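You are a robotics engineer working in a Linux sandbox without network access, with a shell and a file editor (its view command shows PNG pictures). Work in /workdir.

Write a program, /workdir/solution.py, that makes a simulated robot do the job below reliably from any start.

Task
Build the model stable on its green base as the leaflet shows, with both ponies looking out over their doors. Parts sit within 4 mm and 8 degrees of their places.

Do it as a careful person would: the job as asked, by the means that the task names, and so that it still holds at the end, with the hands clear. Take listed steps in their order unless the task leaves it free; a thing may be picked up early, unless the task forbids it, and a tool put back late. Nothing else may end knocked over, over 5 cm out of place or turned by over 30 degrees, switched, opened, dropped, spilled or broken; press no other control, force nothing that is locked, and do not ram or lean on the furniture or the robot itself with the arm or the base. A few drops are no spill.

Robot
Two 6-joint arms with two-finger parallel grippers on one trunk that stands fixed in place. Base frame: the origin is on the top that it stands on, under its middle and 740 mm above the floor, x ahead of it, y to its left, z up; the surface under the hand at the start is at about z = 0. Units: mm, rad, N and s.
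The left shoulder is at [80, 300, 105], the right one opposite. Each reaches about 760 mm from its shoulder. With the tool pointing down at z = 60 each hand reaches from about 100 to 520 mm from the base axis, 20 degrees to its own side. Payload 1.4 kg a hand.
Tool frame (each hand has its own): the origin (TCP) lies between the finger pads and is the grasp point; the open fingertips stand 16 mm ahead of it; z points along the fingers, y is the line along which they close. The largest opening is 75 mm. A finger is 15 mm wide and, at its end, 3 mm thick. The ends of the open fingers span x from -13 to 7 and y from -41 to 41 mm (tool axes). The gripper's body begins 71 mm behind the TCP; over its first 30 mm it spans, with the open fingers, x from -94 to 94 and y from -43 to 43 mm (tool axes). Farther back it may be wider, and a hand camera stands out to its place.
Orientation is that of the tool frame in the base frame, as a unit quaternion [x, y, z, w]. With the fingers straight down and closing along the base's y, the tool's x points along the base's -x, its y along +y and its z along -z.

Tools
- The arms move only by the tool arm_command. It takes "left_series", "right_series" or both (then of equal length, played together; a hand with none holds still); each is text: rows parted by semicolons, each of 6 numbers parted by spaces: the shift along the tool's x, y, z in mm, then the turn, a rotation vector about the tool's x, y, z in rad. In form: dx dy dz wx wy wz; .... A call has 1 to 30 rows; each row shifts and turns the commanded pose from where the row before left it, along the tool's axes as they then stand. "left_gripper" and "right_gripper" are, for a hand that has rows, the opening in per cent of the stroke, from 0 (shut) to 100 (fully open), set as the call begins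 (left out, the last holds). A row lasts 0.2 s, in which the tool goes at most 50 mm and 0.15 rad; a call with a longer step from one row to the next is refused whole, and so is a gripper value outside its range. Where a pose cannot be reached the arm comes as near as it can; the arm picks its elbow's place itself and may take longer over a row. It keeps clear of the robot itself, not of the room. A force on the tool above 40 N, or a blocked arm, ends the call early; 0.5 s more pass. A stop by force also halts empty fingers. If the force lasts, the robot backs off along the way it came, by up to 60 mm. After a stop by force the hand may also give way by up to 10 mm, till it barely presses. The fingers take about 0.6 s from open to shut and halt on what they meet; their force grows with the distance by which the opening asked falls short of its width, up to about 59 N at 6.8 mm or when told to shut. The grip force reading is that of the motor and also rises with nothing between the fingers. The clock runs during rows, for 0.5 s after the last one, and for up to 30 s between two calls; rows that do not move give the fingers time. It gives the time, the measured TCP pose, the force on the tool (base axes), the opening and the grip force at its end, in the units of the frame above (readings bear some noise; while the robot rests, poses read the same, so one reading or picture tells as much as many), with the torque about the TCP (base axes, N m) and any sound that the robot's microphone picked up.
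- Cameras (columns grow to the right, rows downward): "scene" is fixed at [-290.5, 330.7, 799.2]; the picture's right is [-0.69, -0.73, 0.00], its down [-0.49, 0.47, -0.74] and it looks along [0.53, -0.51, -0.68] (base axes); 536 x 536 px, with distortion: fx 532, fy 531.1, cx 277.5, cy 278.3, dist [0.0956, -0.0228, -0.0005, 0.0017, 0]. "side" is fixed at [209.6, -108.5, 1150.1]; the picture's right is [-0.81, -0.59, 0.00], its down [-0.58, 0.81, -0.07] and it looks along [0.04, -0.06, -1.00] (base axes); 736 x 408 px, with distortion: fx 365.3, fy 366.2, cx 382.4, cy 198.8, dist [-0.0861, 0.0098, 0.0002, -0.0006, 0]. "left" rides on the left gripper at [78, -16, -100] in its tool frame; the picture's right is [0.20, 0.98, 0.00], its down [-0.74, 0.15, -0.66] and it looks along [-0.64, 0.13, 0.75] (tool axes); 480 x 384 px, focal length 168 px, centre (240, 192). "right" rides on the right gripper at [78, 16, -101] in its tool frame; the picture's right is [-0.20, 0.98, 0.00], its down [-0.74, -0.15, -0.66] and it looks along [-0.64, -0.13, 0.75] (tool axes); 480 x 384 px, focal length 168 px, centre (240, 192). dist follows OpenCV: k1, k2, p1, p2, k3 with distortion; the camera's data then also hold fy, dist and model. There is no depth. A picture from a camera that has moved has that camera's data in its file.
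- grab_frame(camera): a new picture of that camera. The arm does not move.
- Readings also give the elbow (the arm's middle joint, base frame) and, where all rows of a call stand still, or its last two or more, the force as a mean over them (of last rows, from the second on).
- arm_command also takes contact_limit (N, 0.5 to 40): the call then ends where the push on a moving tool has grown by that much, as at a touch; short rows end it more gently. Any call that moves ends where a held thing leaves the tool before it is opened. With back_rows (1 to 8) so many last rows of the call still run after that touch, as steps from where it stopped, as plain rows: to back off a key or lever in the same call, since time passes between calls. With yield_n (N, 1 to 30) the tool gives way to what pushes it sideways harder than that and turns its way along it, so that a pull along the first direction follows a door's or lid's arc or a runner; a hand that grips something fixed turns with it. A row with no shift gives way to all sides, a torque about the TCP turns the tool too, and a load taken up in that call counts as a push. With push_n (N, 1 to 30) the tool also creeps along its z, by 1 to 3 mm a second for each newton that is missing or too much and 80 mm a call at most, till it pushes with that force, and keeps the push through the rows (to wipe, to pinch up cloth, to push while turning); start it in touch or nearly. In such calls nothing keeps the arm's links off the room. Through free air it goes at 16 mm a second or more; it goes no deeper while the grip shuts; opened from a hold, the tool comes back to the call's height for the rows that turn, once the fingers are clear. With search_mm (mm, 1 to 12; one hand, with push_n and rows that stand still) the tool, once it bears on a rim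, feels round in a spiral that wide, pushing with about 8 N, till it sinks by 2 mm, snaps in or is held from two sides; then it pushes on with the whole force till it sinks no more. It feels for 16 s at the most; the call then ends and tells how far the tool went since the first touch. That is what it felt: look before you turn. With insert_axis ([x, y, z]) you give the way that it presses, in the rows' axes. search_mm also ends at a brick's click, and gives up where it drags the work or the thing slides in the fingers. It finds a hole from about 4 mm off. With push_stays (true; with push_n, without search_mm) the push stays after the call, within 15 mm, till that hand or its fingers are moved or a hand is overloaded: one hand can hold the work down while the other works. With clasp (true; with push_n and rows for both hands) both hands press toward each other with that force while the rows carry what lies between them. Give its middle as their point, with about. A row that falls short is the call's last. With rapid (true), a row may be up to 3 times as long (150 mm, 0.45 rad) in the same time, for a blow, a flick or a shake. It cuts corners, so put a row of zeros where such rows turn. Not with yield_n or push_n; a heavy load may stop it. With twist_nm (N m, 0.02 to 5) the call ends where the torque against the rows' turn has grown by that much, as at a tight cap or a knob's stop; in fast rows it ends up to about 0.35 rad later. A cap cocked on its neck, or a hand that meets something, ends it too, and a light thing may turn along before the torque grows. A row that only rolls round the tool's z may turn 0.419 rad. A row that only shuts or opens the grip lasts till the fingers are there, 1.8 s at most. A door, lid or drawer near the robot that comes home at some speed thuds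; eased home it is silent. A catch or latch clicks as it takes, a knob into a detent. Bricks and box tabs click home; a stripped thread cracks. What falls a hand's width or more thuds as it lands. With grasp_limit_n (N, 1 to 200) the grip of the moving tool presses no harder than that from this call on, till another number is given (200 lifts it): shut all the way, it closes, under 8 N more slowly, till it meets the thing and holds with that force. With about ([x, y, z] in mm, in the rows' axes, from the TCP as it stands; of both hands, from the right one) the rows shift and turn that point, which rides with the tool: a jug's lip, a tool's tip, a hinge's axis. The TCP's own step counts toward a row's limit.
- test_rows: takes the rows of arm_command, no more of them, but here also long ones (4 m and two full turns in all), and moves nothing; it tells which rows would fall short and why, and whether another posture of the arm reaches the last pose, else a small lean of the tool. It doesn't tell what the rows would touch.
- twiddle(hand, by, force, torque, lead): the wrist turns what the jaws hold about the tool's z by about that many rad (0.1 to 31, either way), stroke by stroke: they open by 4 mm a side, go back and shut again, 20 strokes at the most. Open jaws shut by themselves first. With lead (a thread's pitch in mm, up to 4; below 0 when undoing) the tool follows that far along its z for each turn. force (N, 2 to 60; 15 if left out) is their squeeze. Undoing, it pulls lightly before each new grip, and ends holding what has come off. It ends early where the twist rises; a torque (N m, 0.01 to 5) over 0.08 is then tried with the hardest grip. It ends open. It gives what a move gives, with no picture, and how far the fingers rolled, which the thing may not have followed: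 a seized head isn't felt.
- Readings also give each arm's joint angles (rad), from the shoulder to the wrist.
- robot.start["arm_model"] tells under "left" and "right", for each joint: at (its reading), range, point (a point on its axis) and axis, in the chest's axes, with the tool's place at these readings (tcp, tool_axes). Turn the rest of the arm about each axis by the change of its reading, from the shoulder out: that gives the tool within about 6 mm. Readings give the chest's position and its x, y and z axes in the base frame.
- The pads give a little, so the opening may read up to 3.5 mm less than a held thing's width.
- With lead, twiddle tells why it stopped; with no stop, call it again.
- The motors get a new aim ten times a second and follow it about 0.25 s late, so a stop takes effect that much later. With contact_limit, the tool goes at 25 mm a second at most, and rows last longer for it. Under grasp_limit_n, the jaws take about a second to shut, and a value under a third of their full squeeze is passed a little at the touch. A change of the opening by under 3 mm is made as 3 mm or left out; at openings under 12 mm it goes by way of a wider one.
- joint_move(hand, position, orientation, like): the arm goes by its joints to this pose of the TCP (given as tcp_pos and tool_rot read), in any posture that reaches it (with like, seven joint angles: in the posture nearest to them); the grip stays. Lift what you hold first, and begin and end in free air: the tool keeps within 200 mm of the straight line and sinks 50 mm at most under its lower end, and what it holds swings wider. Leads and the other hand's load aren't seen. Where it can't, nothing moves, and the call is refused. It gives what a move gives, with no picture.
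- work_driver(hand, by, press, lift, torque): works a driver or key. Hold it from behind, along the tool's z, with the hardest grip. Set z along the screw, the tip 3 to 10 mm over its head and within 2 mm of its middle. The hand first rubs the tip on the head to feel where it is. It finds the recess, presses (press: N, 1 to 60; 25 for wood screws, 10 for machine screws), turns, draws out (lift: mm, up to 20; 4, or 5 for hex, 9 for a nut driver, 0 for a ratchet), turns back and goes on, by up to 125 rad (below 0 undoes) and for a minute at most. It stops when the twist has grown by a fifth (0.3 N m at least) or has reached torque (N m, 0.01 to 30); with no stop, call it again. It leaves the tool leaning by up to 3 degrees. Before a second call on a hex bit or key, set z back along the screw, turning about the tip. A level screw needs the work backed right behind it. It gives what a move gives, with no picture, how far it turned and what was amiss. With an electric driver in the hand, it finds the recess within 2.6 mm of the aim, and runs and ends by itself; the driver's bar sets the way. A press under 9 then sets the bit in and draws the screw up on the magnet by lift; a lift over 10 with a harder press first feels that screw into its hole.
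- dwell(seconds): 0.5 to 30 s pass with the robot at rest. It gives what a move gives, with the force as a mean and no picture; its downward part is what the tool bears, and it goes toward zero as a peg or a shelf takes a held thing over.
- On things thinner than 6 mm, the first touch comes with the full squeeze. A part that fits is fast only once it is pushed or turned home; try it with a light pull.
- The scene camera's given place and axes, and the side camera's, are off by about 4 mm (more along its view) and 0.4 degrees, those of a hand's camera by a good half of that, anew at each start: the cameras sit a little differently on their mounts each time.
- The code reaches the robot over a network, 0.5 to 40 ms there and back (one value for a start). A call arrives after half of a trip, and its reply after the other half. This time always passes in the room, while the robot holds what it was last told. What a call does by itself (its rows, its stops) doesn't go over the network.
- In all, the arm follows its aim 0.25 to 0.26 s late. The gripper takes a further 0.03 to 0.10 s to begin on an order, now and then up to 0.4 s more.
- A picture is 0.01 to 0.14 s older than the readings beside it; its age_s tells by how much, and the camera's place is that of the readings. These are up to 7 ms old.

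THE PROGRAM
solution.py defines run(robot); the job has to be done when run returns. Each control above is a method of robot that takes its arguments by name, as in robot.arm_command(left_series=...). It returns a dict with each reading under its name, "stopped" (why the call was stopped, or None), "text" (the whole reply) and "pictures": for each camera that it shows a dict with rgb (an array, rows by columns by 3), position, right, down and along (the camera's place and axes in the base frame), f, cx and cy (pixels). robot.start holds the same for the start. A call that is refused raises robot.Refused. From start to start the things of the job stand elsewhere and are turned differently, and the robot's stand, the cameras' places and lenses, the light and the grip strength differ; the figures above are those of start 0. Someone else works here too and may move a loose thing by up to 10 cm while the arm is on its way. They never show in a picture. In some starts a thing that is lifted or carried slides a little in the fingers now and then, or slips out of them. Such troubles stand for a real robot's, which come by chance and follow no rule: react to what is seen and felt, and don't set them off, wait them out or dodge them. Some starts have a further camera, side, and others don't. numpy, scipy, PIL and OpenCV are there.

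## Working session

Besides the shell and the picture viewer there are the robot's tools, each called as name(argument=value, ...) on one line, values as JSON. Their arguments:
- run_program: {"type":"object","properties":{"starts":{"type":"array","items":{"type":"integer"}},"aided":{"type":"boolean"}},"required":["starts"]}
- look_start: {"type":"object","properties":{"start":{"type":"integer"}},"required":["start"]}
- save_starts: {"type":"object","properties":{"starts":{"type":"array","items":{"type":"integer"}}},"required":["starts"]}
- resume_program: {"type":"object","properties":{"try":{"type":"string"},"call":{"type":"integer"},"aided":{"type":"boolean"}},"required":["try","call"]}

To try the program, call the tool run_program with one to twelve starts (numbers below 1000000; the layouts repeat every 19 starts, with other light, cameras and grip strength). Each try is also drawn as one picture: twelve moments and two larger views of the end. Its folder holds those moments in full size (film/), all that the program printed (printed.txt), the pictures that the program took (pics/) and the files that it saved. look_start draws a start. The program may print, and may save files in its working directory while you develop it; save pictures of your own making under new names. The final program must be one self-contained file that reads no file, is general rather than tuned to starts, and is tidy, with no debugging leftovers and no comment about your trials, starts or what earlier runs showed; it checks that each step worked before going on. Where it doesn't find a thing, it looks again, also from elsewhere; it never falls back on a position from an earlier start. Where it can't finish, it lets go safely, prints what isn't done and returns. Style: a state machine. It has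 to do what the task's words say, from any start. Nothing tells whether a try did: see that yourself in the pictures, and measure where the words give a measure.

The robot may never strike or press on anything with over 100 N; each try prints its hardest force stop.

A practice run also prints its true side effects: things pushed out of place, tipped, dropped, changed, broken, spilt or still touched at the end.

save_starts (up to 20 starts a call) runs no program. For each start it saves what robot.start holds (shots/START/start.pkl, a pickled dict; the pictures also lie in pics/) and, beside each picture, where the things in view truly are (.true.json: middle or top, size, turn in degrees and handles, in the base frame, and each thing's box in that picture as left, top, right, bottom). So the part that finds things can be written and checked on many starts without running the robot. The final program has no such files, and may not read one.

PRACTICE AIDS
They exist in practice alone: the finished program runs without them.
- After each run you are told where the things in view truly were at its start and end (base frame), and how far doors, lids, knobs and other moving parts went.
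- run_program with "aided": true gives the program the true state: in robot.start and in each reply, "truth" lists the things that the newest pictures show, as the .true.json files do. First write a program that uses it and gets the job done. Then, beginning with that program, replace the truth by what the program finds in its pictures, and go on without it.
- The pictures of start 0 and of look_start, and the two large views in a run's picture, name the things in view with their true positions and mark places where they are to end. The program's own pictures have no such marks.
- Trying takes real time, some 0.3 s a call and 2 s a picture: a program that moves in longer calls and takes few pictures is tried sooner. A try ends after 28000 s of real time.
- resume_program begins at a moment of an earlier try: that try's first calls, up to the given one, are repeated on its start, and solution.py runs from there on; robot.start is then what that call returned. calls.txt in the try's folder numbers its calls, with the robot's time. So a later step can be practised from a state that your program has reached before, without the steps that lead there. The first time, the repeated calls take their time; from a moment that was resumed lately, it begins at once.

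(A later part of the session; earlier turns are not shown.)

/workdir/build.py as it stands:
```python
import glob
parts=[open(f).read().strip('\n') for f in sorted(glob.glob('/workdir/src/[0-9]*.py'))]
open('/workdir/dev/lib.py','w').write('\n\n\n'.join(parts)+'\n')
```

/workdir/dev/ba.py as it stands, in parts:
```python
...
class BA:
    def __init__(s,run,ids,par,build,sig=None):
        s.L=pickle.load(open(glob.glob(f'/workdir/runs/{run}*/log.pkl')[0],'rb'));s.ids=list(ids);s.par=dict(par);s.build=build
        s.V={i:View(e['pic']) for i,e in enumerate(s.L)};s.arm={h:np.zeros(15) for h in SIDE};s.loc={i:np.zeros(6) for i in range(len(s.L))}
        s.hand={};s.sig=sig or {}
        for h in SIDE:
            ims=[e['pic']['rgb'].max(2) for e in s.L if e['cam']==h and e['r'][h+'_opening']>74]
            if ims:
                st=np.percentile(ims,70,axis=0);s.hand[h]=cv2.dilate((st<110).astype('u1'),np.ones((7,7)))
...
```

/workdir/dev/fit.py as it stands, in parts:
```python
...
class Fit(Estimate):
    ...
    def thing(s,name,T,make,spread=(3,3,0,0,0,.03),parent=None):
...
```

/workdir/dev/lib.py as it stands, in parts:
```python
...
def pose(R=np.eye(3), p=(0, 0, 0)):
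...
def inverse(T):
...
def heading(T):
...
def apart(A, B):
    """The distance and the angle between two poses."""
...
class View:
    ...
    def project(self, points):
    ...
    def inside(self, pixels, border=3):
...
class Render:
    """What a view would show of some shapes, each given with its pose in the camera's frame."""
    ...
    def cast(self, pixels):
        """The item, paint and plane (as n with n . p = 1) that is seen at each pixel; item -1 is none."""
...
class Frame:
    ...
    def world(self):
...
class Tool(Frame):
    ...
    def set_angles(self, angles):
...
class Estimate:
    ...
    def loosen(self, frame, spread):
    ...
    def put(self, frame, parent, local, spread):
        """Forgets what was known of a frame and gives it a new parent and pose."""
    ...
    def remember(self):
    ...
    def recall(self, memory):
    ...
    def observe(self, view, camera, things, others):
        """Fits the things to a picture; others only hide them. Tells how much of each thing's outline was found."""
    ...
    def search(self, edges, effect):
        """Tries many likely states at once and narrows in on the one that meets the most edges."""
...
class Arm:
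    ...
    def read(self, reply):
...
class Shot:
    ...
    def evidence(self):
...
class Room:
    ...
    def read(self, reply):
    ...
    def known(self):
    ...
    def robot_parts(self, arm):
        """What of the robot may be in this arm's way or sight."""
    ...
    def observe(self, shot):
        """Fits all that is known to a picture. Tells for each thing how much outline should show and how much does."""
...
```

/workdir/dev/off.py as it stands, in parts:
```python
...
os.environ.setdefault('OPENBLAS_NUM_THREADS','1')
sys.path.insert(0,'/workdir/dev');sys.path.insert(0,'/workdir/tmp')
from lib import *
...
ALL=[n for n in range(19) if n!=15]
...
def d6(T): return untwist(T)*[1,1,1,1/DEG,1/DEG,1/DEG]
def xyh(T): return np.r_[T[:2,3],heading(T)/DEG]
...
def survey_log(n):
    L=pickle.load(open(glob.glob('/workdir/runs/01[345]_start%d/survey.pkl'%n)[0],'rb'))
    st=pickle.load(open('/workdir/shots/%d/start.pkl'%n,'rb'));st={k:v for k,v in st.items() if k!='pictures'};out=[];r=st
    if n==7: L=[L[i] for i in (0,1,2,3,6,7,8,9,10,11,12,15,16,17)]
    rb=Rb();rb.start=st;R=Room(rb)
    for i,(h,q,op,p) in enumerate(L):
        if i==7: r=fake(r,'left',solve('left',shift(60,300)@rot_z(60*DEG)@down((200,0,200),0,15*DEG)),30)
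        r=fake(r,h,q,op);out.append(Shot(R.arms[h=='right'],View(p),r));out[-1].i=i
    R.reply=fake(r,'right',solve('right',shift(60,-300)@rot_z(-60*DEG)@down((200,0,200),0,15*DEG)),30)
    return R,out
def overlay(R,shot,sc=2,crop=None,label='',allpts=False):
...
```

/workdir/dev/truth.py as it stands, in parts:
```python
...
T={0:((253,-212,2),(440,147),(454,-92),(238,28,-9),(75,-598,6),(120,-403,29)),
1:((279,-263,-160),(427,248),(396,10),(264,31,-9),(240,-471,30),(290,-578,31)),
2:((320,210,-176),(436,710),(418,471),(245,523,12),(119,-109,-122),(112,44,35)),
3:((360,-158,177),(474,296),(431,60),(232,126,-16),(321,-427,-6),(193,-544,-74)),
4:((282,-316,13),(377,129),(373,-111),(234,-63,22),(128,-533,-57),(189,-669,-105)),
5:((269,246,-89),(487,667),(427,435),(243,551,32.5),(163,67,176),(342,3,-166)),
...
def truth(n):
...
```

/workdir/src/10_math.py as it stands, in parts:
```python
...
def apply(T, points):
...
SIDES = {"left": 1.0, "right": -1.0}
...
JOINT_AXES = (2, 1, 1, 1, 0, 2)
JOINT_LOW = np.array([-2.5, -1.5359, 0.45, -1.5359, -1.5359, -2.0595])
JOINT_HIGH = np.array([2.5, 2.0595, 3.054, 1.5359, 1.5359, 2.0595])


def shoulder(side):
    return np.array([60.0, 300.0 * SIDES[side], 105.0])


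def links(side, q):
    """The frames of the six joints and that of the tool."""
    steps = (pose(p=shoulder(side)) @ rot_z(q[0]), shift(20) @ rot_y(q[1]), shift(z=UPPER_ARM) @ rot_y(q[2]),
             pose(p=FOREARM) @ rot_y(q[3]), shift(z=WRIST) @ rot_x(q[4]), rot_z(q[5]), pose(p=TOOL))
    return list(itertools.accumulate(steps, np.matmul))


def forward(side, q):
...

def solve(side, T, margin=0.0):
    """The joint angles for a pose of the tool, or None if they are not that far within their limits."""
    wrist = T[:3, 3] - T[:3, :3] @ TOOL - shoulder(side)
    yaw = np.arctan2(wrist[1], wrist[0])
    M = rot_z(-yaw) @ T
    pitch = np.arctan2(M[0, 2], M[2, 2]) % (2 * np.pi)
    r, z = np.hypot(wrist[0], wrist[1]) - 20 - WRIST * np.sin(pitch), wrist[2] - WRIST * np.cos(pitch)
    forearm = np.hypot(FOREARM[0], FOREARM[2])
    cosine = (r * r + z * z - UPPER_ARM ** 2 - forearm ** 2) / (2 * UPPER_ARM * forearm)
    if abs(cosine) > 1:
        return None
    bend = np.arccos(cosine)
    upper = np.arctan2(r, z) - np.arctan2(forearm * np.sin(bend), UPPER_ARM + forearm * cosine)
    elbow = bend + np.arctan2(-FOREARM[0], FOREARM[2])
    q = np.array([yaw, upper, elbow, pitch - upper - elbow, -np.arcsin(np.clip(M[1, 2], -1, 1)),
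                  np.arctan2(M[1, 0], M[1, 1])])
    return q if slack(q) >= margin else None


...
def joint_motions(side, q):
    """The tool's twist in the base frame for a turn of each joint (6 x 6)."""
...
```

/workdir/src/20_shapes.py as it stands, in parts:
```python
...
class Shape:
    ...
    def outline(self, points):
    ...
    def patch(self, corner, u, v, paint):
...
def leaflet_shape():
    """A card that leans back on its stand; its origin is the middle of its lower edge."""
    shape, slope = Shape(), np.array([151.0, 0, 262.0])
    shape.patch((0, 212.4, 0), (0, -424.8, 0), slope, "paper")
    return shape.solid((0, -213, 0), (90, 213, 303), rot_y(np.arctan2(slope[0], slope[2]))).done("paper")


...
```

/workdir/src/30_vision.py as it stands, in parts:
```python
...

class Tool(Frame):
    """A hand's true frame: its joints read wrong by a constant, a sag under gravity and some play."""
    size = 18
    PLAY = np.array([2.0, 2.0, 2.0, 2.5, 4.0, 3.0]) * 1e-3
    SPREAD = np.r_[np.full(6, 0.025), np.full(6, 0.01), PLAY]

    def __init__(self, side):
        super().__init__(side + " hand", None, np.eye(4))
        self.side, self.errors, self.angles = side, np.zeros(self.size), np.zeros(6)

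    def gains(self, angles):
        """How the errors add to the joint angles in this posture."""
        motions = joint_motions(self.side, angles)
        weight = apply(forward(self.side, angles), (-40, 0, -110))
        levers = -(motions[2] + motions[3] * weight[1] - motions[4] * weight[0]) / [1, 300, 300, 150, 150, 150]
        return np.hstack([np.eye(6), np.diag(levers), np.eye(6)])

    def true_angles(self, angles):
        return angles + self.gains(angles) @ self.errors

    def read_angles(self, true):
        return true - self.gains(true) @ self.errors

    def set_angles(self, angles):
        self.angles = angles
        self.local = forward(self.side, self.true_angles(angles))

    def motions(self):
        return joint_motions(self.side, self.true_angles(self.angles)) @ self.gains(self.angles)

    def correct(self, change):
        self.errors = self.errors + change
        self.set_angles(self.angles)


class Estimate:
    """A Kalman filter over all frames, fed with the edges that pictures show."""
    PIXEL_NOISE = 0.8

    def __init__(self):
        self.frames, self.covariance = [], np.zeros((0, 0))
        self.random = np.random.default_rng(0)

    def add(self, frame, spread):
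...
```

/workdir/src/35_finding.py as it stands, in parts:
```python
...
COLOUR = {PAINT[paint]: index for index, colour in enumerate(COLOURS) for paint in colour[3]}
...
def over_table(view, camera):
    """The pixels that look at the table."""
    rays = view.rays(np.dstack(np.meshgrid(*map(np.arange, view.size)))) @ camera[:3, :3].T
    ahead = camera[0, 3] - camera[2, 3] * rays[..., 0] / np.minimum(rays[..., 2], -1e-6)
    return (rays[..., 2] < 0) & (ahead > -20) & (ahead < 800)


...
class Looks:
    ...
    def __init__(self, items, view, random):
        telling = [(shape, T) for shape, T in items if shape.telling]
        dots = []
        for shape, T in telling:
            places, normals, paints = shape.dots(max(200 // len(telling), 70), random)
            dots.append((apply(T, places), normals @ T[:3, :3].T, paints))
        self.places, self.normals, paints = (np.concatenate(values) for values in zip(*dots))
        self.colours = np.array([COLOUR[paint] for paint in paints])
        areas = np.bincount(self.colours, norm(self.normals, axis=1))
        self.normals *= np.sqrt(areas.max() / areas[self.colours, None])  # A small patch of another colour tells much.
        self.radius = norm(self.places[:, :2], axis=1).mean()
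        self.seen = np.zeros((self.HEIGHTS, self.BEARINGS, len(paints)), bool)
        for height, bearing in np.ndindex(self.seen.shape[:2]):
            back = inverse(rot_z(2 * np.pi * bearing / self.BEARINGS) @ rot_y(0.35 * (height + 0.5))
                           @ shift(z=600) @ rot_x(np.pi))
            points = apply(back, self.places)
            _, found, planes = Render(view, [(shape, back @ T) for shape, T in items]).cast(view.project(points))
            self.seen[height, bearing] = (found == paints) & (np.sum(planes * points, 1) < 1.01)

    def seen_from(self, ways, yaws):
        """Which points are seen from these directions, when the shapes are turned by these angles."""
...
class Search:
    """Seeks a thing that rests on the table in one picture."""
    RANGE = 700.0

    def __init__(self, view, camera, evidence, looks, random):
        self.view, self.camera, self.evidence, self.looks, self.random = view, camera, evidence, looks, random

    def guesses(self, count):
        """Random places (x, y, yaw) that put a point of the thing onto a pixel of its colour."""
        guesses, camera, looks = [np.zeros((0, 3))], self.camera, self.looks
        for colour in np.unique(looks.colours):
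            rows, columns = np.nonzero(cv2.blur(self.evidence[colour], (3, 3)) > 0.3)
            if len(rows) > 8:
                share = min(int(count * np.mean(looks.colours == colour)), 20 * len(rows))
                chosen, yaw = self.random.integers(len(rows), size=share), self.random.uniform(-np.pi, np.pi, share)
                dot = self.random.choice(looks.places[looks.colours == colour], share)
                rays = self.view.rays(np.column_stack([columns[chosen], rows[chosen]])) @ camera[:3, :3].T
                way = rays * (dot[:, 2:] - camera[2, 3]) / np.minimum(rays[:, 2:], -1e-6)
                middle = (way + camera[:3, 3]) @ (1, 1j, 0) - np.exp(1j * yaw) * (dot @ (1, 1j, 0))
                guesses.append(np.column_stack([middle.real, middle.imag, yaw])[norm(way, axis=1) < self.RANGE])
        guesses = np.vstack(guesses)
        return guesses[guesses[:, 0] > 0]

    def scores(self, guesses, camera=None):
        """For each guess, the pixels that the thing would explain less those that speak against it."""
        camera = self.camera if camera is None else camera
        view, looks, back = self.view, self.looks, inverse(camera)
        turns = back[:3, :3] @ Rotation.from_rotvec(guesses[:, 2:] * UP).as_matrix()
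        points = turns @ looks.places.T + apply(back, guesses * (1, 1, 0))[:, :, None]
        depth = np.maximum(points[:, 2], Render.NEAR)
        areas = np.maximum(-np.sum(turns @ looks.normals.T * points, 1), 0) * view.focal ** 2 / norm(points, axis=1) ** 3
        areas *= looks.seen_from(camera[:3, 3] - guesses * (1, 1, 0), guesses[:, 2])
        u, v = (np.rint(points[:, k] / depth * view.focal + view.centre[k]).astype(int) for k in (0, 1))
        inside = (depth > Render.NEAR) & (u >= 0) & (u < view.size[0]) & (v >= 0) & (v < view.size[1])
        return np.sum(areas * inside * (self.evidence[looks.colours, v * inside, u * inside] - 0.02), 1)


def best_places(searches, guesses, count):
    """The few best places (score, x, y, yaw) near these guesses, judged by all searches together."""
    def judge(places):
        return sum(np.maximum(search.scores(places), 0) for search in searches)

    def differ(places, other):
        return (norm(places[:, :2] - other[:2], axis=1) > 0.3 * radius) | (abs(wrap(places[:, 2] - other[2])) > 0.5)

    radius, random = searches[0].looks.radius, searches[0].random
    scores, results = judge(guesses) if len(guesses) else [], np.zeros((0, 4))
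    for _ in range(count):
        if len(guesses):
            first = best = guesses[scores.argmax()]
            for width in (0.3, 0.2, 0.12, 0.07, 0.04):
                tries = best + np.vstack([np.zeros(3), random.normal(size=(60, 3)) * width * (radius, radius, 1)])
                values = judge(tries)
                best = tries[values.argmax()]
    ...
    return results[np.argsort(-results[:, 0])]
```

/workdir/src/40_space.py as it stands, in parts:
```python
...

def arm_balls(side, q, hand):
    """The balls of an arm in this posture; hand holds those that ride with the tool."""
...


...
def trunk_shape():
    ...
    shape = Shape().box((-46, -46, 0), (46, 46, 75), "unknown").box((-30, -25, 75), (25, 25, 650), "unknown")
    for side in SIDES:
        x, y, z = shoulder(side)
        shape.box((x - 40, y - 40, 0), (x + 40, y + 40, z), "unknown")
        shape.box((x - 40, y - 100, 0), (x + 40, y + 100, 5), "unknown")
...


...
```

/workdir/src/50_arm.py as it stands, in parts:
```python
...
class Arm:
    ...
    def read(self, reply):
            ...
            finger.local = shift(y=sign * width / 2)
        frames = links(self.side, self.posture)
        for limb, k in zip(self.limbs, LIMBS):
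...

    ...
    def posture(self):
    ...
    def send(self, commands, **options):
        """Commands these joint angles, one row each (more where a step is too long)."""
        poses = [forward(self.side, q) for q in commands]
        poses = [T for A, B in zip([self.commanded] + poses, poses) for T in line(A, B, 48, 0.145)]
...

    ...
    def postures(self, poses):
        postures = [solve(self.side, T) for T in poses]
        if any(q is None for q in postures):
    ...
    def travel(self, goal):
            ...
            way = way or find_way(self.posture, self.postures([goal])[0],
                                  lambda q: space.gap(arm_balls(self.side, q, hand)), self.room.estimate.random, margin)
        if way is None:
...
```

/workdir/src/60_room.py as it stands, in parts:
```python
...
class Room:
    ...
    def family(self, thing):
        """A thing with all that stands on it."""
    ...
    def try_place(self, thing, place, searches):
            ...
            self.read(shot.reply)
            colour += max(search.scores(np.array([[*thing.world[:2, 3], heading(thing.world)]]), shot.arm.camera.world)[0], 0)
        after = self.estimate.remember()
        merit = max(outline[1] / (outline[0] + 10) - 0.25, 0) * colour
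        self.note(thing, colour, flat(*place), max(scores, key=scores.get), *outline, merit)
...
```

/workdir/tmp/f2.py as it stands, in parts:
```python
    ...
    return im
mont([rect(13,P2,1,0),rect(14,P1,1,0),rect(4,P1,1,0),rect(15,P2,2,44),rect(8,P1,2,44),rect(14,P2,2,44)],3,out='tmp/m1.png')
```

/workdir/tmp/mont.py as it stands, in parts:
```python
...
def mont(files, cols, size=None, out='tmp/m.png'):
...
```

```bash
cd /workdir; cat > tmp/g2.py <<'E'
import sys;sys.path.insert(0,'/workdir/dev')
from off import *
for n in map(int,sys.argv[1].split(',')):
    R,S=survey_log(n);T=truth(n)
    for t in (R.base,R.panel_rack,R.post_rack):
        R.lost.remove(t);R.estimate.put(t,None,T[t.name],(.4,.4,0,0,0,.005))
    for k in range(2):
        for s in S: R.observe(s)
    print(n,[ (a.tool.errors[:6]*1e3).round().astype(int).tolist() for a in R.arms],[xyh(inverse(T[t.name])@t.world) for t in (R.base,R.panel_rack,R.post_rack)])
    for s in S:
        m=R.estimate.remember();R.read(s.reply);a=s.arm
        a.tool.errors[12:]=0;a.tool.set_angles(a.tool.angles);C0=a.camera.world.copy();e0=a.tool.errors.copy()
        R.estimate.covariance[:]=0;R.estimate.loosen(a.tool,np.r_[np.zeros(12),np.full(6,.02)])
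        sup=R.estimate.observe(s.view,a.camera,R.known(),[R.table,a.limbs[-1]]+a.fingers+R.robot_parts(a))
        e,f=np.sum(list(sup.values()),0)
        if f>200: print('   ',s.i,e,f,(a.tool.errors[12:]*1e3).round().astype(int),'dp',a.camera.world[:3,3]-C0[:3,3],'dr',d6(pose(a.camera.world[:3,:3]@C0[:3,:3].T))[3:])
        R.estimate.recall(m)
E
python tmp/g2.py 4,8,13
```

```text
4 [[28, 9, -4, 40, 11, -21], [8, -34, 11, -22, -15, 10]] [array([ 2.6, -0.6,  0.9]), array([-0. , -0.2,  0.8]), array([-1.4, -0.6,  0.6])]
    0 795 747 [ 3  1  1  2 -8  3] dp [ 0.7  1.  -0.3] dr [ 0.5 -0.2  0.1]
    1 630 514 [-8  4 -8  1  1 -5] dp [ 1.1 -1.6  0.9] dr [-0.1 -0.1 -0.2]
    6 1117 993 [ 1 -2  4  1 -5  2] dp [-0.2  0.9 -0.6] dr [ 0.3 -0.   0.1]
    7 1083 920 [10 -3  7 -1  0 11] dp [-2.4  0.9 -0.8] dr [-0.   0.2 -0. ]
    8 1094 856 [-14   0   4  -2  -9 -15] dp [ 0.1 -2.7 -0.7] dr [0.3 0.1 0.1]
    9 316 283 [-37  15  -6  -7 -18 -39] dp [-0.8 -8.4 -1. ] dr [ 0.5 -0.3  0.2]
    12 339 265 [-16   6  -8   2 -10 -13] dp [ 0.7 -2.8  0.9] dr [ 0.1 -0.  -0. ]
    13 1246 996 [10 -2  3  1  0  8] dp [-1.9  1.  -0.2] dr [0.1 0.3 0.2]
8 [[4, -16, 8, -33, -11, -39], [-52, 29, -7, 23, 12, 8]] [array([-0.2,  5. ,  0.6]), array([ 2.7, -1. ,  0.4]), array([-0.3,  1.5,  0.5])]
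    0 420 387 [-24  -2   6  -6  -5 -24] dp [-3.7 -3.7 -1.2] dr [-0.1 -0.1  0. ]
    1 1346 1123 [-9 -6 10 -3 -2 -7] dp [-1.5 -1.6 -1.2] dr [ 0.  -0.  -0.1]
    2 1280 1155 [11 -6  6 -3  4 11] dp [-2.2  1.2 -0.7] dr [-0.  -0.1 -0. ]
    3 1198 1063 [27  3  1 -4  7 27] dp [-5.   2.7 -0.8] dr [-0.  -0.1 -0.1]
    4 916 845 [ 21  11 -11   5   4  16] dp [-2.5  3.7  1. ] dr [-0.1  0.4  0.3]
    5 1000 917 [-3  2 -2  0 -4 -3] dp [ 0.6 -0.4  0.1] dr [0.1 0.1 0.1]
    6 249 238 [-11   3  -7   5   1  -6] dp [-1.4 -1.5  1.2] dr [-0.1  0.2 -0.4]
    7 531 377 [ -6   6 -10   7  10  -7] dp [ 2.1 -1.   1.4] dr [-0.6 -0.2 -0. ]
    13 707 482 [ -6   2  -2   2 -16  -5] dp [ 0.  -0.1  0.5] dr [0.5 0.5 0.3]
13 [[-9, -24, 5, -34, -4, -46], [-12, 33, -13, 39, 5, -39]] [array([ 1.3, -2. , -0.3]), array([ 1.6,  0.5, -0.8]), array([ 1.4,  1.3, -0.4])]
    0 785 696 [-16  -7  10  -4  -2 -15] dp [-3.3 -1.4 -1.3] dr [-0.1  0.  -0.1]
    1 1178 1011 [ 7 -6  6 -5 -3 11] dp [-0.5  2.4 -1. ] dr [ 0.3 -0.3 -0.1]
    5 349 246 [19 -1 -4  3  4 10] dp [-1.1  2.8  0.8] dr [ 0.1 -0.1  0.5]
    6 1172 985 [-13  -3   2   0  -1 -15] dp [-2.5 -1.7 -0. ] dr [-0.3  0.2  0. ]
    7 714 653 [-10   3  -5   3   7 -10] dp [ 2.2 -1.7  0.7] dr [-0.4 -0.3 -0. ]
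    8 1049 884 [16 -1 -2  1  2 11] dp [-0.3  3.   0.5] dr [-0.  -0.1  0.3]
    9 355 353 [ 36 -14   7   6  -1  35] dp [1.5 9.  1. ] dr [ 0.2 -0.2  0.1]
    12 390 358 [19 -9  9 -2  3 21] dp [-1.1  4.6 -0.8] dr [ 0.3 -0.2 -0.1]
    13 943 799 [-7  2 -1  3  4 -4] dp [ 1.  -1.1  0.1] dr [-0.4 -0.  -0.3]
```

```bash
cd /workdir; python - <<'E'
p='src/10_math.py';s=open(p).read()
s=s.replace('''def shoulder(side):
    return np.array([60.0, 300.0 * SIDES[side], 105.0])


def links(side, q):
    """The frames of the six joints and that of the tool."""
    steps = (pose(p=shoulder(side))''','''SHOULDERS = {side: np.array([60.0, 300.0 * sign, 105.0]) for side, sign in SIDES.items()}


def links(shoulder, q):
    """The frames of the six joints and that of the tool."""
    steps = (pose(p=shoulder)''').replace("2.0595])\n\n\nSHOULDERS","2.0595])\nSHOULDERS")
s=s.replace("(side, q)","(shoulder, q)").replace("def solve(side,","def solve(shoulder,").replace("- shoulder(side)","- shoulder")
open(p,'w').write(s)
p='src/30_vision.py';s=open(p).read()
a=s.index("class Tool(Frame)");b=s.index("class Estimate")
s=s[:a]+'''class Tool(Frame):
    """A hand's true frame. Its shoulder is a little off; its joints read wrong by a constant, a sag and some play."""
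    size = 21
    PLAY = np.array([2.0, 2.0, 2.0, 2.5, 4.0, 3.0]) * 1e-3
    SPREAD = np.r_[8, 8, 8, np.full(6, 0.025), np.full(6, 0.01), PLAY]

    def __init__(self, side):
        super().__init__(side + " hand", None, np.eye(4))
        self.side, self.errors, self.angles = side, np.zeros(self.size), np.zeros(6)

    @property
    def shoulder(self):
        return SHOULDERS[self.side] + self.errors[:3]

    def gains(self, angles):
        """How the errors add to the joint angles in this posture."""
        motions = joint_motions(self.shoulder, angles)
        weight = apply(forward(self.shoulder, angles), (-40, 0, -110))
        levers = -(motions[2] + motions[3] * weight[1] - motions[4] * weight[0]) / [1, 300, 300, 150, 150, 150]
        return np.hstack([np.zeros((6, 3)), np.eye(6), np.diag(levers), np.eye(6)])

    def true_angles(self, angles):
        return angles + self.gains(angles) @ self.errors

    def read_angles(self, true):
        return true - self.gains(true) @ self.errors

    def set_angles(self, angles):
        self.angles = angles
        self.local = forward(self.shoulder, self.true_angles(angles))

    def motions(self):
        motions = joint_motions(self.shoulder, self.true_angles(self.angles)) @ self.gains(self.angles)
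        motions[:3, :3] = np.eye(3)
        return motions

    def correct(self, change):
        self.errors = self.errors + change
        self.set_angles(self.angles)


'''+s[b:]
open(p,'w').write(s)
p='src/40_space.py';s=open(p).read()
s=s.replace("def arm_balls(side, q, hand)","def arm_balls(shoulder, q, hand)").replace("links(side, q)","links(shoulder, q)")
s=s.replace("""    for side in SIDES:
        x, y, z = shoulder(side)
""","""    for x, y, z in SHOULDERS.values():
""")
open(p,'w').write(s)
p='src/50_arm.py';s=open(p).read()
s=s.replace("links(self.side,","links(self.tool.shoulder,").replace("forward(self.side, q)","forward(SHOULDERS[self.side], q)").replace("solve(self.side, T)","solve(self.tool.shoulder, T)").replace("arm_balls(self.side,","arm_balls(self.tool.shoulder,")
open(p,'w').write(s)
p='dev/off.py';s=open(p).read()
s=s.replace("solve('left',","solve(SHOULDERS['left'],").replace("solve('right',","solve(SHOULDERS['right'],")
open(p,'w').write(s)
p='tmp/g2.py';s=open(p).read()
s=s.replace("(a.tool.errors[:6]*1e3).round().astype(int).tolist()","(a.tool.errors[:3].round(1).tolist(),(a.tool.errors[3:15]*1e3).round().astype(int).tolist())").replace("errors[12:]","errors[15:]").replace("np.zeros(12)","np.zeros(15)")
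open(p,'w').write(s)
E
python build.py; python tmp/g2.py 4,8,13
```

```text
4 [([10.4, 2.1, -1.1], [3, -2, 4, 49, 7, -35, 0, 1, 1, 6, 0, 0]), ([-10.1, -2.9, -0.4], [0, -5, -7, -28, -21, 13, 0, -1, -1, 3, 0, 0])] [array([-0.3, -0.5,  0.3]), array([0.4, 0.1, 0.1]), array([-0.3, -0.1,  0. ])]
    0 799 747 [ 0  1  2  0 -3  0] dp [ 0.3  0.1 -0.4] dr [ 0.2 -0.   0. ]
    1 634 504 [ 1  0 -3  0  5  2] dp [ 0.1 -0.   0.5] dr [-0.3 -0.1 -0.1]
    6 1114 986 [-3 -1  2  1 -5 -1] dp [-0.3  0.2 -0.3] dr [ 0.3 -0.1  0. ]
    7 1079 926 [-1  0  0  0  5  1] dp [ 0.3 -0.2 -0.1] dr [-0.2 -0.2 -0.1]
    8 1097 859 [ 0 -1  0 -1 -1 -1] dp [-0. -0.  0.] dr [ 0.1 -0.1  0.1]
    9 319 284 [-7 -2  6 -5 -8 -8] dp [-0.8 -1.  -1. ] dr [ 0.2 -0.3  0.2]
    12 341 264 [-5 -1  0  0 -4 -3] dp [-0.3 -0.5  0.2] dr [ 0.1 -0.1 -0. ]
    13 1249 1009 [3 1 0 1 4 2] dp [-0.1  0.3 -0.1] dr [-0.2  0.  -0.1]
8 [([-12.9, -0.2, 3.6], [-3, 0, 9, -55, -9, -37, 0, 0, 0, 5, 1, 0]), ([5.8, -3.2, -1.6], [-7, 7, 2, 39, 21, 58, 0, 2, 0, 5, 0, 0])] [array([ 0.1, -0.1,  0.1]), array([ 0.2, -0.1, -0.1]), array([-0.1, -0.1,  0.1])]
    0 419 385 [ 1 -2  4 -2 -5  0] dp [-0.   0.6 -0.7] dr [ 0.2 -0.2  0.1]
    1 1346 1119 [-3  0  0 -1 -3 -1] dp [ 0.1 -0.3 -0.1] dr [ 0.1 -0.1 -0. ]
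    2 1279 1152 [-1  1 -3  0  3 -1] dp [ 0.6 -0.2  0.5] dr [-0.1 -0.2 -0.1]
    3 1194 1066 [1 0 2 0 8 1] dp [ 0.3 -0.4 -0.2] dr [-0.2 -0.4 -0.1]
    4 912 854 [8 1 1 1 8 2] dp [-0.6  0.4 -0. ] dr [-0.3 -0.2  0.1]
    5 994 907 [ 1 -2 -1 -2  1  1] dp [-0.1  0.2  0.3] dr [ 0.  -0.3  0. ]
    6 246 234 [-1 -2  2  1 -4  3] dp [-0.1  0.8 -0.3] dr [ 0.3 -0.1 -0.1]
    7 569 393 [-2  2 -7  8  5  1] dp [ 0.2 -0.5  1.6] dr [-0.3 -0.1 -0.2]
    13 706 481 [ 5 -1 -2  4 -1  3] dp [-1.3  0.1  0.7] dr [0.1 0.1 0.1]
13 [([-15.6, 2.8, 0.7], [-6, 3, -10, -52, -10, -56, 0, -1, -2, 1, 0, 0]), ([10.7, 1.8, 0.6], [2, -3, 10, 45, 7, -38, 0, 0, 2, 12, 0, 0])] [array([0.6, 0. , 0.4]), array([-0.1,  0.6,  0.1]), array([ 0. ,  0.2, -0.2])]
    0 780 695 [ 0 -1  3 -2 -2  0] dp [ 0.1  0.1 -0.6] dr [ 0.1 -0.1  0. ]
    1 1159 1001 [-2 -1 -2  0 -1  0] dp [-0.1 -0.1  0.3] dr [ 0.1 -0.1 -0.1]
    5 344 244 [ 4  3 -6  3  4  3] dp [0.1 0.7 0.9] dr [-0.1 -0.  -0. ]
    6 1163 987 [-1  0  2  0  0 -2] dp [-0.2 -0.2 -0.3] dr [0.  0.1 0. ]
    7 732 671 [ 0  0  1 -1  7  0] dp [ 0.3 -0.2 -0.4] dr [-0.3 -0.3 -0. ]
    8 1052 889 [ 1 -1  2 -3  0 -4] dp [ 0.1 -0.4 -0.5] dr [-0.  -0.1  0.2]
    9 355 353 [ 0  1 -3  1 -5 -1] dp [ 0.4 -0.1  0.5] dr [ 0.2 -0.2  0.1]
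    12 382 348 [-4 -2  2 -1 -3  0] dp [-0.3 -0.1 -0.1] dr [ 0.1 -0.2 -0.2]
    13 965 805 [1 0 1 1 6 3] dp [-0.1 -0.  -0.2] dr [-0.3 -0.1 -0.2]
```

```bash
cd /workdir; python - <<'E'
p='src/30_vision.py';s=open(p).read()
s=s.replace('''    PLAY = np.array([2.0, 2.0, 2.0, 2.5, 4.0, 3.0]) * 1e-3
    SPREAD = np.r_[8, 8, 8, np.full(6, 0.025), np.full(6, 0.01), PLAY]''','''    PLAY = np.array([2.5, 2.0, 2.5, 2.5, 5.0, 3.0]) * 1e-3
    SPREAD = np.r_[12, 5, 4, 0.008, 0.008, 0.008, 0.045, 0.02, 0.045, np.full(6, 0.005), PLAY]''')
open(p,'w').write(s)
E
python build.py; (python tmp/s3.py 0,1,2,3,4,5,6,7,8 > tmp/o1.txt & python tmp/s3.py 9,10,11,12,13,14,16,17,18 > tmp/o2.txt; wait); cat tmp/o1.txt tmp/o2.txt
```

```text
0 ..xxx......... 18s ['leaflet LOST', 'post rack LOST', 'grey pony LOST'] [[0, 0, 0], [363, -514, 83], [187, -651, -11]]
1 ...xx......... 20s ['leaflet LOST', 'post rack [  3.6  -0.2 179.6]'] [[0, 0, 0], [497, -617, -111], [83, -509, 72]]
2 .......x...x.x 19s [] [[5, -232, -11], [364, -58, -91], [158, -229, -39]]
3 ...xx......... 20s ['leaflet LOST', 'post rack [  1.    1.8 179.9]', 'grey pony [-277.7  391.9  -18. ]'] [[0, 0, 0], [564, -511, 149], [264, -528, 22]]
4 ..xxx......... 20s ['leaflet LOST'] [[0, 0, 0], [534, -613, -146], [257, -528, -102]]
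5 ..........xx.. 17s ['leaflet LOST'] [[0, 0, 0], [526, -43, 75], [227, -192, 116]]
6 ...xx.....xx.. 19s ['post rack [  0.9   0.2 179.8]', 'trough LOST', 'brown pony LOST', 'grey pony LOST'] [[206, -255, -90], [530, -620, -60], [0, 0, 0]]
7 ...xx......... 21s ['leaflet LOST'] [[0, 0, 0], [392, -634, 2], [322, -505, -82]]
8 ..........xx.. 19s ['leaflet LOST', 'grey pony [  6.4  -0.1 179.4]'] [[0, 0, 0], [409, -162, -177], [109, -51, 16]]
9 ..xxx......... 22s ['leaflet LOST', 'brown pony [  0.3   1.6 179.7]'] [[0, 0, 0], [415, -533, -84], [300, -730, -20]]
10 ..xxx......... 20s ['leaflet LOST', 'post rack [ -0.9   1.7 179.9]'] [[0, 0, 0], [556, -636, -72], [88, -654, 76]]
11 .xxxxx........ 18s ['post rack [ 85.  117.1  87.8]'] [[35, 359, -70], [451, -617, 35], [237, -653, -43]]
12 ..xxx......... 21s ['leaflet LOST', 'brown pony [  4.5   2.3 172.3]'] [[0, 0, 0], [553, -621, 14], [296, -461, 77]]
13 ..xxx......... 20s ['leaflet LOST', 'grey pony [   3.1    2.9 -179.7]'] [[0, 0, 0], [552, -580, 138], [358, -647, 104]]
14 ..........xx.. 18s ['leaflet LOST', 'post rack LOST'] [[0, 0, 0], [520, -151, 46], [266, 10, 3]]
16 ...xx......... 21s ['leaflet LOST', 'grey pony [ -0.6   2.6 179. ]'] [[0, 0, 0], [464, -622, -83], [169, -608, -10]]
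17 ..........xx.. 17s ['leaflet LOST', 'post rack LOST', 'grey pony [   1.8   -5.8 -179.8]'] [[0, 0, 0], [339, -171, -97], [41, -107, -165]]
18 ..........xx.. 20s ['leaflet LOST', 'grey pony [-539.5    8.9 -151. ]'] [[0, 0, 0], [379, -176, -179], [361, -7, 145]]
```

```bash
cd /workdir; sed -i 's/(ahead > -20) & (ahead < 800)/(ahead > 0) \& (ahead < 720)/' src/35_finding.py; python build.py; python tmp/s3.py 17 v | cut -c1-150; cat > tmp/s4.py <<'E'
import sys;sys.path.insert(0,'/workdir/dev')
from off import *
ims=[];pal=np.array([(90,130,170),(0,200,0),(0,0,255),(60,40,40),(255,255,255),(255,150,0),(0,255,255),(0,140,255),(0,50,110)])
for n,i in eval(sys.argv[1]):
    R,S=survey_log(n);s=S[i];R.read(s.reply);E=(s.evidence*over_table(s.view,s.arm.camera.world))[:,:250]
    ims.append(s.view.rgb[:250,:,::-1].astype('u1'));ims.append(np.where(E.max(0)[...,None]>0,pal[E.argmax(0)],(255,0,255)*(E.min(0)[...,None]<0)).astype('u1'))
mont(ims,4,size=(400,210))
E
python tmp/s4.py "[(17,i) for i in (0,1,2,3,4,5,6,13)]"
```

```text
    base 1 36855 [299.  156.9  12.5] [301.6 168.8  10.6] 1011.0 573.0 11469
    base 0 35884 [ 297.8  156.9 -167.9] [ 300.8  169.  -169.4] 997.0 947.0 24774
    base 0 35841 [ 299.   156.9 -167.5] [ 301.4  169.  -169.4] 997.0 947.0 24745
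    panel rack 2 12489 [184.8 515.4  17.9] [185.7 512.5  17.4] 2005.0 1774.0 7873
    panel rack 3 6774 [ 242.6  329.2 -162.6] [ 242.6  329.2 -162.6] 2193.0 383.0 0
    panel rack 6 0 [ 184.8  515.4 -162.1] [ 184.8  515.4 -162.1] 0.0 0.0 0
    roof 8 18986 [ 339.3 -170.8  -96.6] [ 338.5 -170.1  -97.3] 466.0 436.0 12644
    roof 8 17181 [ 336.9 -176.1   84.3] [ 337.7 -170.7   82.6] 466.0 436.0 11442
    roof 8 17178 [ 339.3 -170.8   83.4] [ 338.5 -170.1   82.7] 466.0 436.0 11440
    leaflet 1 14237 [173.9 115.   63.4] [174.3 115.6  64.7] 41.0 1.0 0
    leaflet 10 24383 [  79.9 -228.4  -48.5] [  79.9 -228.4  -48.5] 0.0 0.0 0
    leaflet 1 0 [ 32.2 335.9 -45.2] [ 33.3 334.2 -47.6] 59.0 5.0 0
    leaflet 1 0 [ 11.3 150.   -8.4] [ 10.6 150.4  -9.9] 70.0 1.0 0
    leaflet 2 0 [ 173.9  115.  -116.6] [ 173.9  115.  -116.6] 0.0 0.0 0
    post rack 5 2982 [555.  296.4  38.2] [554.  288.1  42. ] 629.0 40.0 0
    post rack 5 3021 [550.5 206.9 -50.4] [555.  206.  -49.3] 598.0 32.0 0
    post rack 0 2607 [ 504.6  269.2 -149.1] [ 512.7  265.2 -148.6] 774.0 44.0 0
    post rack 5 2280 [407.4 563.6 -83.6] [408.5 562.9 -83.6] 1100.0 929.0 1338
    post rack 5 549 [ 555.   296.4 -141.8] [ 552.1  290.8 -143.4] 668.0 32.0 0
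    trough 7 53 [  39.4 -107.3 -156.7] [  40.3 -107.3 -163.6] 39.0 32.0 21
    trough 7 52 [  41.5 -114.4 -130.2] [  45.1 -112.8 -132.3] 105.0 27.0 0
    trough 7 20 [  48.1 -115.4   79.4] [  52.3 -115.3   80.9] 43.0 14.0 0
    trough 7 40 [  39.  -106.6   21. ] [  40.2 -106.9   15.5] 39.0 34.0 17
    trough 7 41 [  39.4 -107.3   23.3] [  40.3 -107.3   16.4] 39.0 32.0 16
    brown pony 7 1299 [157.7  -9.  -12.7] [159.2  -8.8 -11. ] 110.0 91.0 660
    brown pony 0 718 [155.3 -12.4 169.4] [157.9 -11.5 168.4] 133.0 94.0 292
    brown pony 7 564 [157.7  -9.  167.3] [159.3  -8.9 168.4] 111.0 89.0 273
    grey pony 0 466 [ 92.8  88.7 -88.6] [ 93.   88.6 -83.1] 92.0 65.0 180
    grey pony 0 303 [90.1 86.2 96.3] [92.7 88.4 97. ] 87.0 59.0 108
    grey pony 5 272 [ 457.2  416.  -114.3] [ 455.7  420.2 -114. ] 21.0 0.0 0
    grey pony 5 360 [461.3 420.3 -85. ] [459.7 420.7 -85.2] 36.0 0.0 0
    grey pony 13 454 [92.8 88.7 91.4] [93.4 90.1 97.9] 90.0 68.0 195
17 ..........xx.. 21s ['leaflet LOST', 'grey pony [  -0.1   -8.6 -179. ]'] [[0, 0, 0], [335, -171, -97], [38, -107, -163]]
```

View /workdir/tmp/m.png

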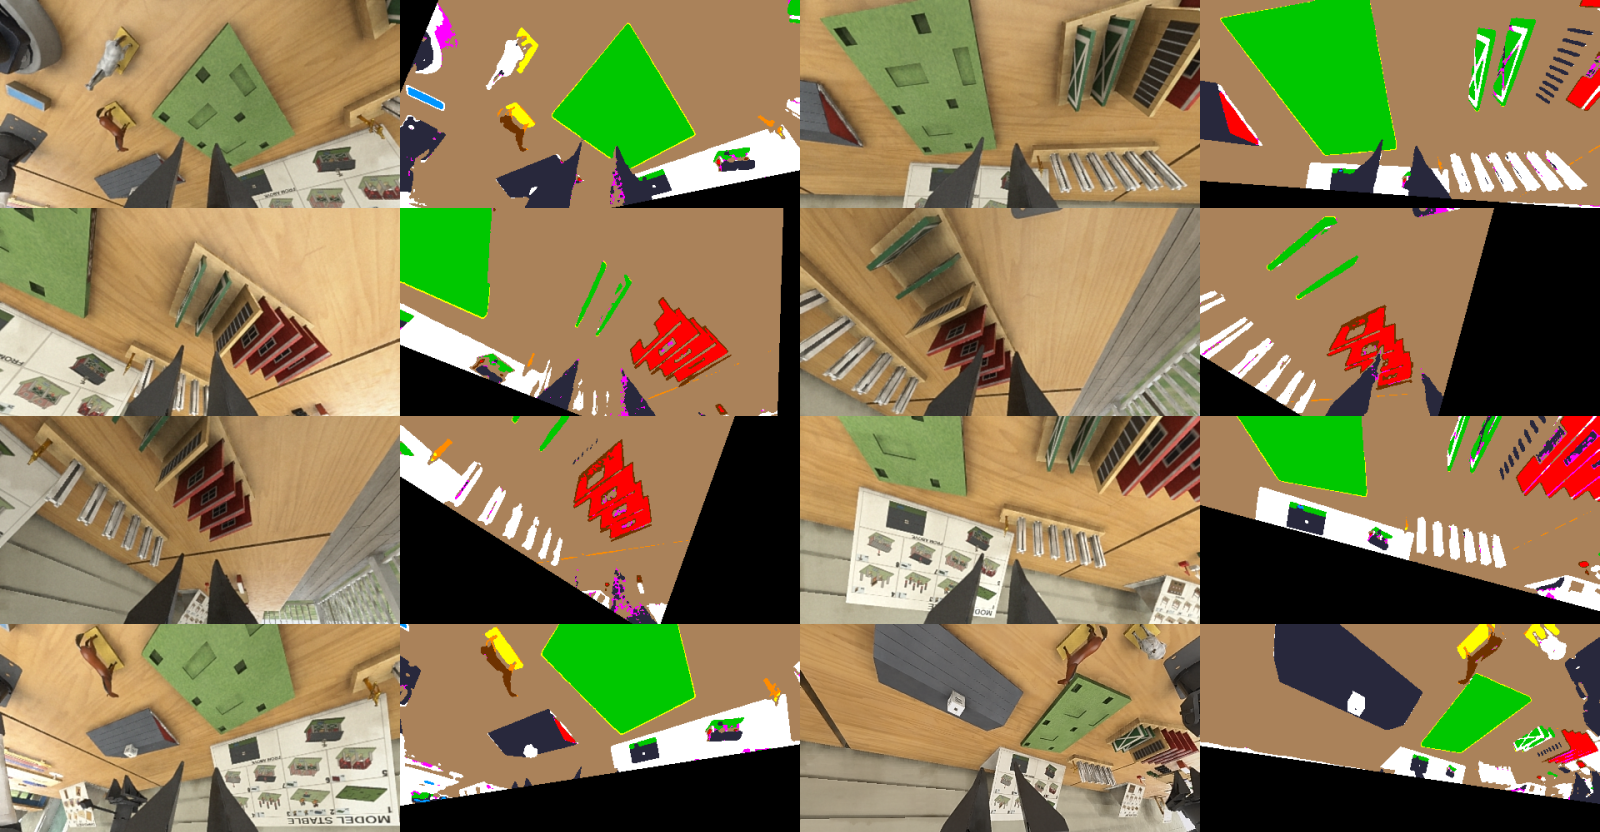

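```bash
cd /workdir; cat > tmp/carve.py <<'E'
import sys;sys.path.insert(0,'/workdir/dev')
from off import *
g=np.stack(np.meshgrid(np.arange(-45,56,1.),np.arange(-16,17,1.),np.arange(0,90,1.),indexing='ij'),-1);G=g.reshape(-1,3)
acc={k:np.zeros((2,len(G))) for k in('brown','grey')};vs=[]
for n in ALL:
    R,S=survey_log(n);T=truth(n)
    for t in (R.base,R.panel_rack,R.post_rack,*R.ponies):
        R.lost.remove(t);R.estimate.put(t,None,T[t.name],(.6,.6,0,0,0,.005) if t not in R.ponies else (2,2,0,0,0,.02))
    for k in range(2):
        for s in S: R.observe(s)
    for s in S:
        sup=R.observe(s)
        if not s.fitted: continue
        C=s.arm.camera.world
        for t,k,c in zip(R.ponies,acc,(8,4)):
            if apart(t.world,C)[0]<330 and sup[t][1]>25:
                P=apply(inverse(C)@t.world,G);uv=np.rint(s.view.project(P)).astype(int);ok=s.view.inside(uv)&(P[:,2]>0);uv=uv*ok[:,None]
                tb=s.evidence[[0,1,6]].max(0)
                acc[k][0]+=ok*(tb[uv[:,1],uv[:,0]]<0);acc[k][1]+=ok
        t=R.vane
        if apart(t.world,C)[0]<330:
            uv=s.view.project(apply(inverse(C)@t.world,(0,0,45)))
            if s.view.inside(uv,30) and uv[1]<200:
                x,y=uv.astype(int);im=overlay(R,s,3,(x-30,y-30,60,60),'%d.%d'%(n,s.i),[t]);vs.append(im)
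    R.read(R.reply);R.robot=None
ims=[]
for k in acc:
    V=(acc[k][0]/np.maximum(acc[k][1],1)).reshape(g.shape[:3]);print(k,acc[k][1].max())
    for im in (V.max(1).T[::-1],V.max(2).T,V.max(0).T[::-1]):
        im=cv2.applyColorMap(cv2.resize((np.clip((im-.5)*2,0,1)*255).astype('u1'),None,fx=4,fy=4,interpolation=0),cv2.COLORMAP_JET);im[::40]=0;im[:,20::40]=0;ims.append(im)
mont(ims,3,out='tmp/m1.png');mont(vs[:32],8,out='tmp/m2.png');pickle.dump((g,acc),open('tmp/carve.pkl','wb'))
E
python tmp/carve.py
```

```text
brown 9.0
grey 7.0
```

View /workdir/tmp/m1.png

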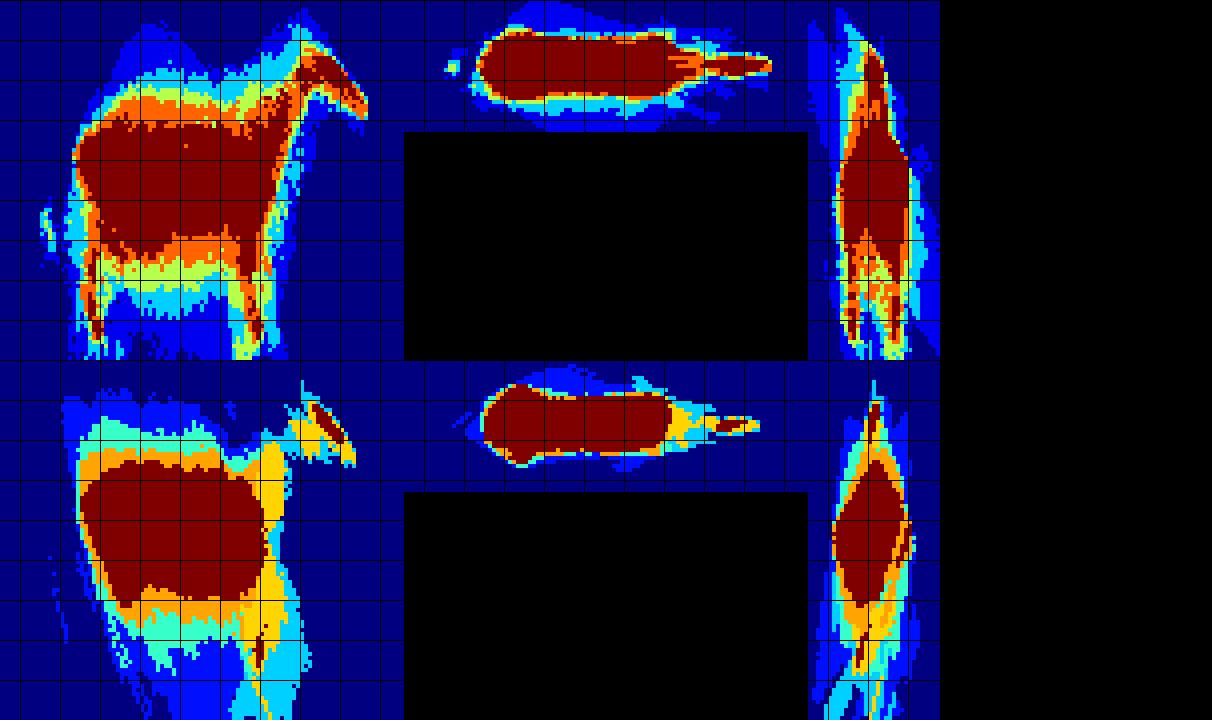

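View /workdir/tmp/m2.png

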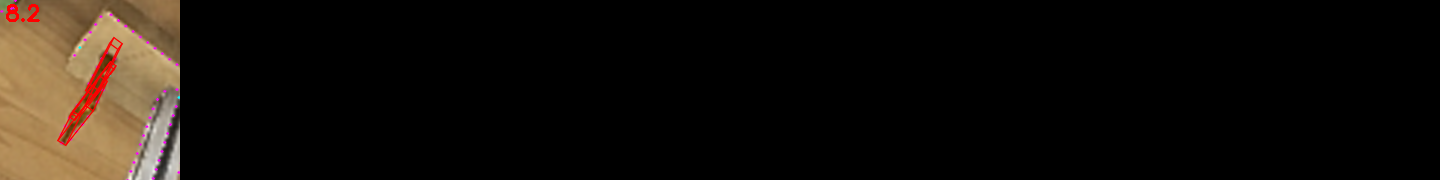

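```bash
cd /workdir; python - <<'E'
p='src/35_finding.py';s=open(p).read()
s=s.replace("return sum(np.maximum(search.scores(places), 0) for search in searches)","return sum(search.scores(places) for search in searches)")
s=s.replace('''    def scores(self, guesses, camera=None):
        """For each guess, the pixels that the thing would explain less those that speak against it."""
        camera = self.camera if camera is None else camera
        view, looks, back = self.view, self.looks, inverse(camera)
''','''    def scores(self, guesses):
        """For each guess, about how many pixels the thing would explain, less those that speak against it."""
        view, looks, back = self.view, self.looks, inverse(self.camera)
''').replace("looks.seen_from(camera[:3, 3]","looks.seen_from(self.camera[:3, 3]")
s=s.replace('''

def best_places''','''
    def score(self, things, camera):
        """The same, pixel by pixel, for things as they are now thought to stand."""
        step = 1 + int(self.looks.radius / 35)
        rows, columns = np.mgrid[:self.view.size[1]:step, :self.view.size[0]:step].reshape(2, -1)
        render = Render(self.view, [(thing.shape, inverse(camera) @ thing.world) for thing in things])
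        paints = render.cast(np.column_stack([columns, rows]))[1]
        return step ** 2 * sum(self.looks.weights[COLOUR[paint]] * np.sum(
            self.evidence[COLOUR[paint], rows[paints == paint], columns[paints == paint]]) for paint in self.looks.paints)


def best_places''')
s=s.replace('''        self.normals *= np.sqrt(areas.max() / areas[self.colours, None])  # A small patch of another colour tells much.
''','''        self.paints = set(paints)
        self.weights = np.sqrt(areas.max() / np.maximum(areas, 1))  # A small patch of another colour tells much.
        self.normals *= self.weights[self.colours, None]
''')
s=s.replace("depth = np.maximum(points[:, 2], Render.NEAR)","depth = np.maximum(points[:, 2], self.NEAREST)").replace("inside = (depth > Render.NEAR)","inside = (depth > self.NEAREST)").replace("    RANGE = 700.0","    NEAREST, FARTHEST = 60.0, 700.0").replace("self.RANGE","self.FARTHEST")
open(p,'w').write(s)
p='src/60_room.py';s=open(p).read()
s=s.replace("colour += max(search.scores(np.array([[*thing.world[:2, 3], heading(thing.world)]]), shot.arm.camera.world)[0], 0)","colour += search.score(self.family(thing), shot.arm.camera.world)")
s=s.replace("merit = max(outline[1] / (outline[0] + 10) - 0.25, 0) * colour","merit = np.clip(outline[1] / (outline[0] + 10) - 0.25, 0, 0.4 if thing in self.ponies else 1) * colour")
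open(p,'w').write(s)
p='src/20_shapes.py';s=open(p).read()
s=s.replace('''    shape.patch((0, 212.4, 0), (0, -424.8, 0), slope, "paper")
''','''    shape.patch((0, 212.4, 0), (0, -424.8, 0), slope, "paper")
''')
open(p,'w').write(s)
E
python build.py; (python tmp/s3.py 0,1,2,3,4,5,6,7,8 > tmp/o1.txt & python tmp/s3.py 9,10,11,12,13,14,16,17,18 > tmp/o2.txt; wait); cat tmp/o1.txt tmp/o2.txt
```

```text
0 ..xxx......... 24s ['grey pony LOST'] [[535, -279, 0], [362, -518, -97], [184, -656, 169]]
1 ...xx......... 24s [] [[514, -231, 11], [496, -619, -111], [82, -510, -108]]
2 .............. 24s [] [[86, -616, 180], [356, -57, 89], [151, -220, -40]]
3 ...xx......... 23s ['brown pony [  -0.6   -1.6 -179.7]'] [[542, -139, -2], [560, -510, 149], [261, -527, 22]]
4 ..xxx......... 24s ['post rack [  5.2 -15.2  -0.4]'] [[542, -180, 10], [535, -611, -146], [258, -526, -102]]
5 ..........xx.. 22s ['leaflet LOST'] [[0, 0, 0], [521, -45, 75], [222, -194, -64]]
6 ...xx......... 26s [] [[552, -197, -7], [535, -622, -60], [444, -348, 64]]
7 ...xx......... 24s ['base [ -0.5 -13.    0.3]', 'panel rack [-12.4   6.1  -0.3]', 'post rack [ -0.7 -14.    0.2]'] [[548, -233, 3], [378, -632, 3], [308, -503, -82]]
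8 ..........xx.. 24s [] [[515, 97, -2], [410, -160, 3], [110, -47, -162]]
9 ..xxx......... 26s ['grey pony [  1.5  -9.6 179.6]'] [[556, -341, -4], [410, -539, 95], [293, -734, -20]]
10 ...xx......... 25s [] [[554, -225, 2], [552, -637, 108], [84, -654, 76]]
11 ..xxx......... 23s ['leaflet LOST', 'brown pony [ 1.2 -2.6 -4.3]'] [[0, 0, 0], [451, -615, 35], [237, -652, -42]]
12 ..xxx......... 26s [] [[551, -260, 1], [552, -619, 14], [296, -460, -103]]
13 ..xxx......... 22s ['brown pony [   3.6   -1.1 -179.4]'] [[551, -202, 4], [547, -581, -42], [352, -648, 104]]
14 .............. 23s ['post rack LOST'] [[84, -597, -180], [521, -152, -134], [267, 10, 3]]
16 ...xx......... 25s [] [[532, -209, 9], [458, -624, 97], [163, -610, 171]]
17 ..........xx.. 23s ['brown pony [  -1.1   -2.5 -179.7]', 'grey pony [   2.6   -4.5 -179.7]'] [[505, 213, -1], [341, -171, 83], [44, -111, -153]]
18 ..........xx.. 24s ['post rack [ -7.4 -10.1   0.3]', 'brown pony [ 10.7   0.7 179.4]'] [[453, 264, -4], [372, -173, -179], [353, -3, -35]]
```

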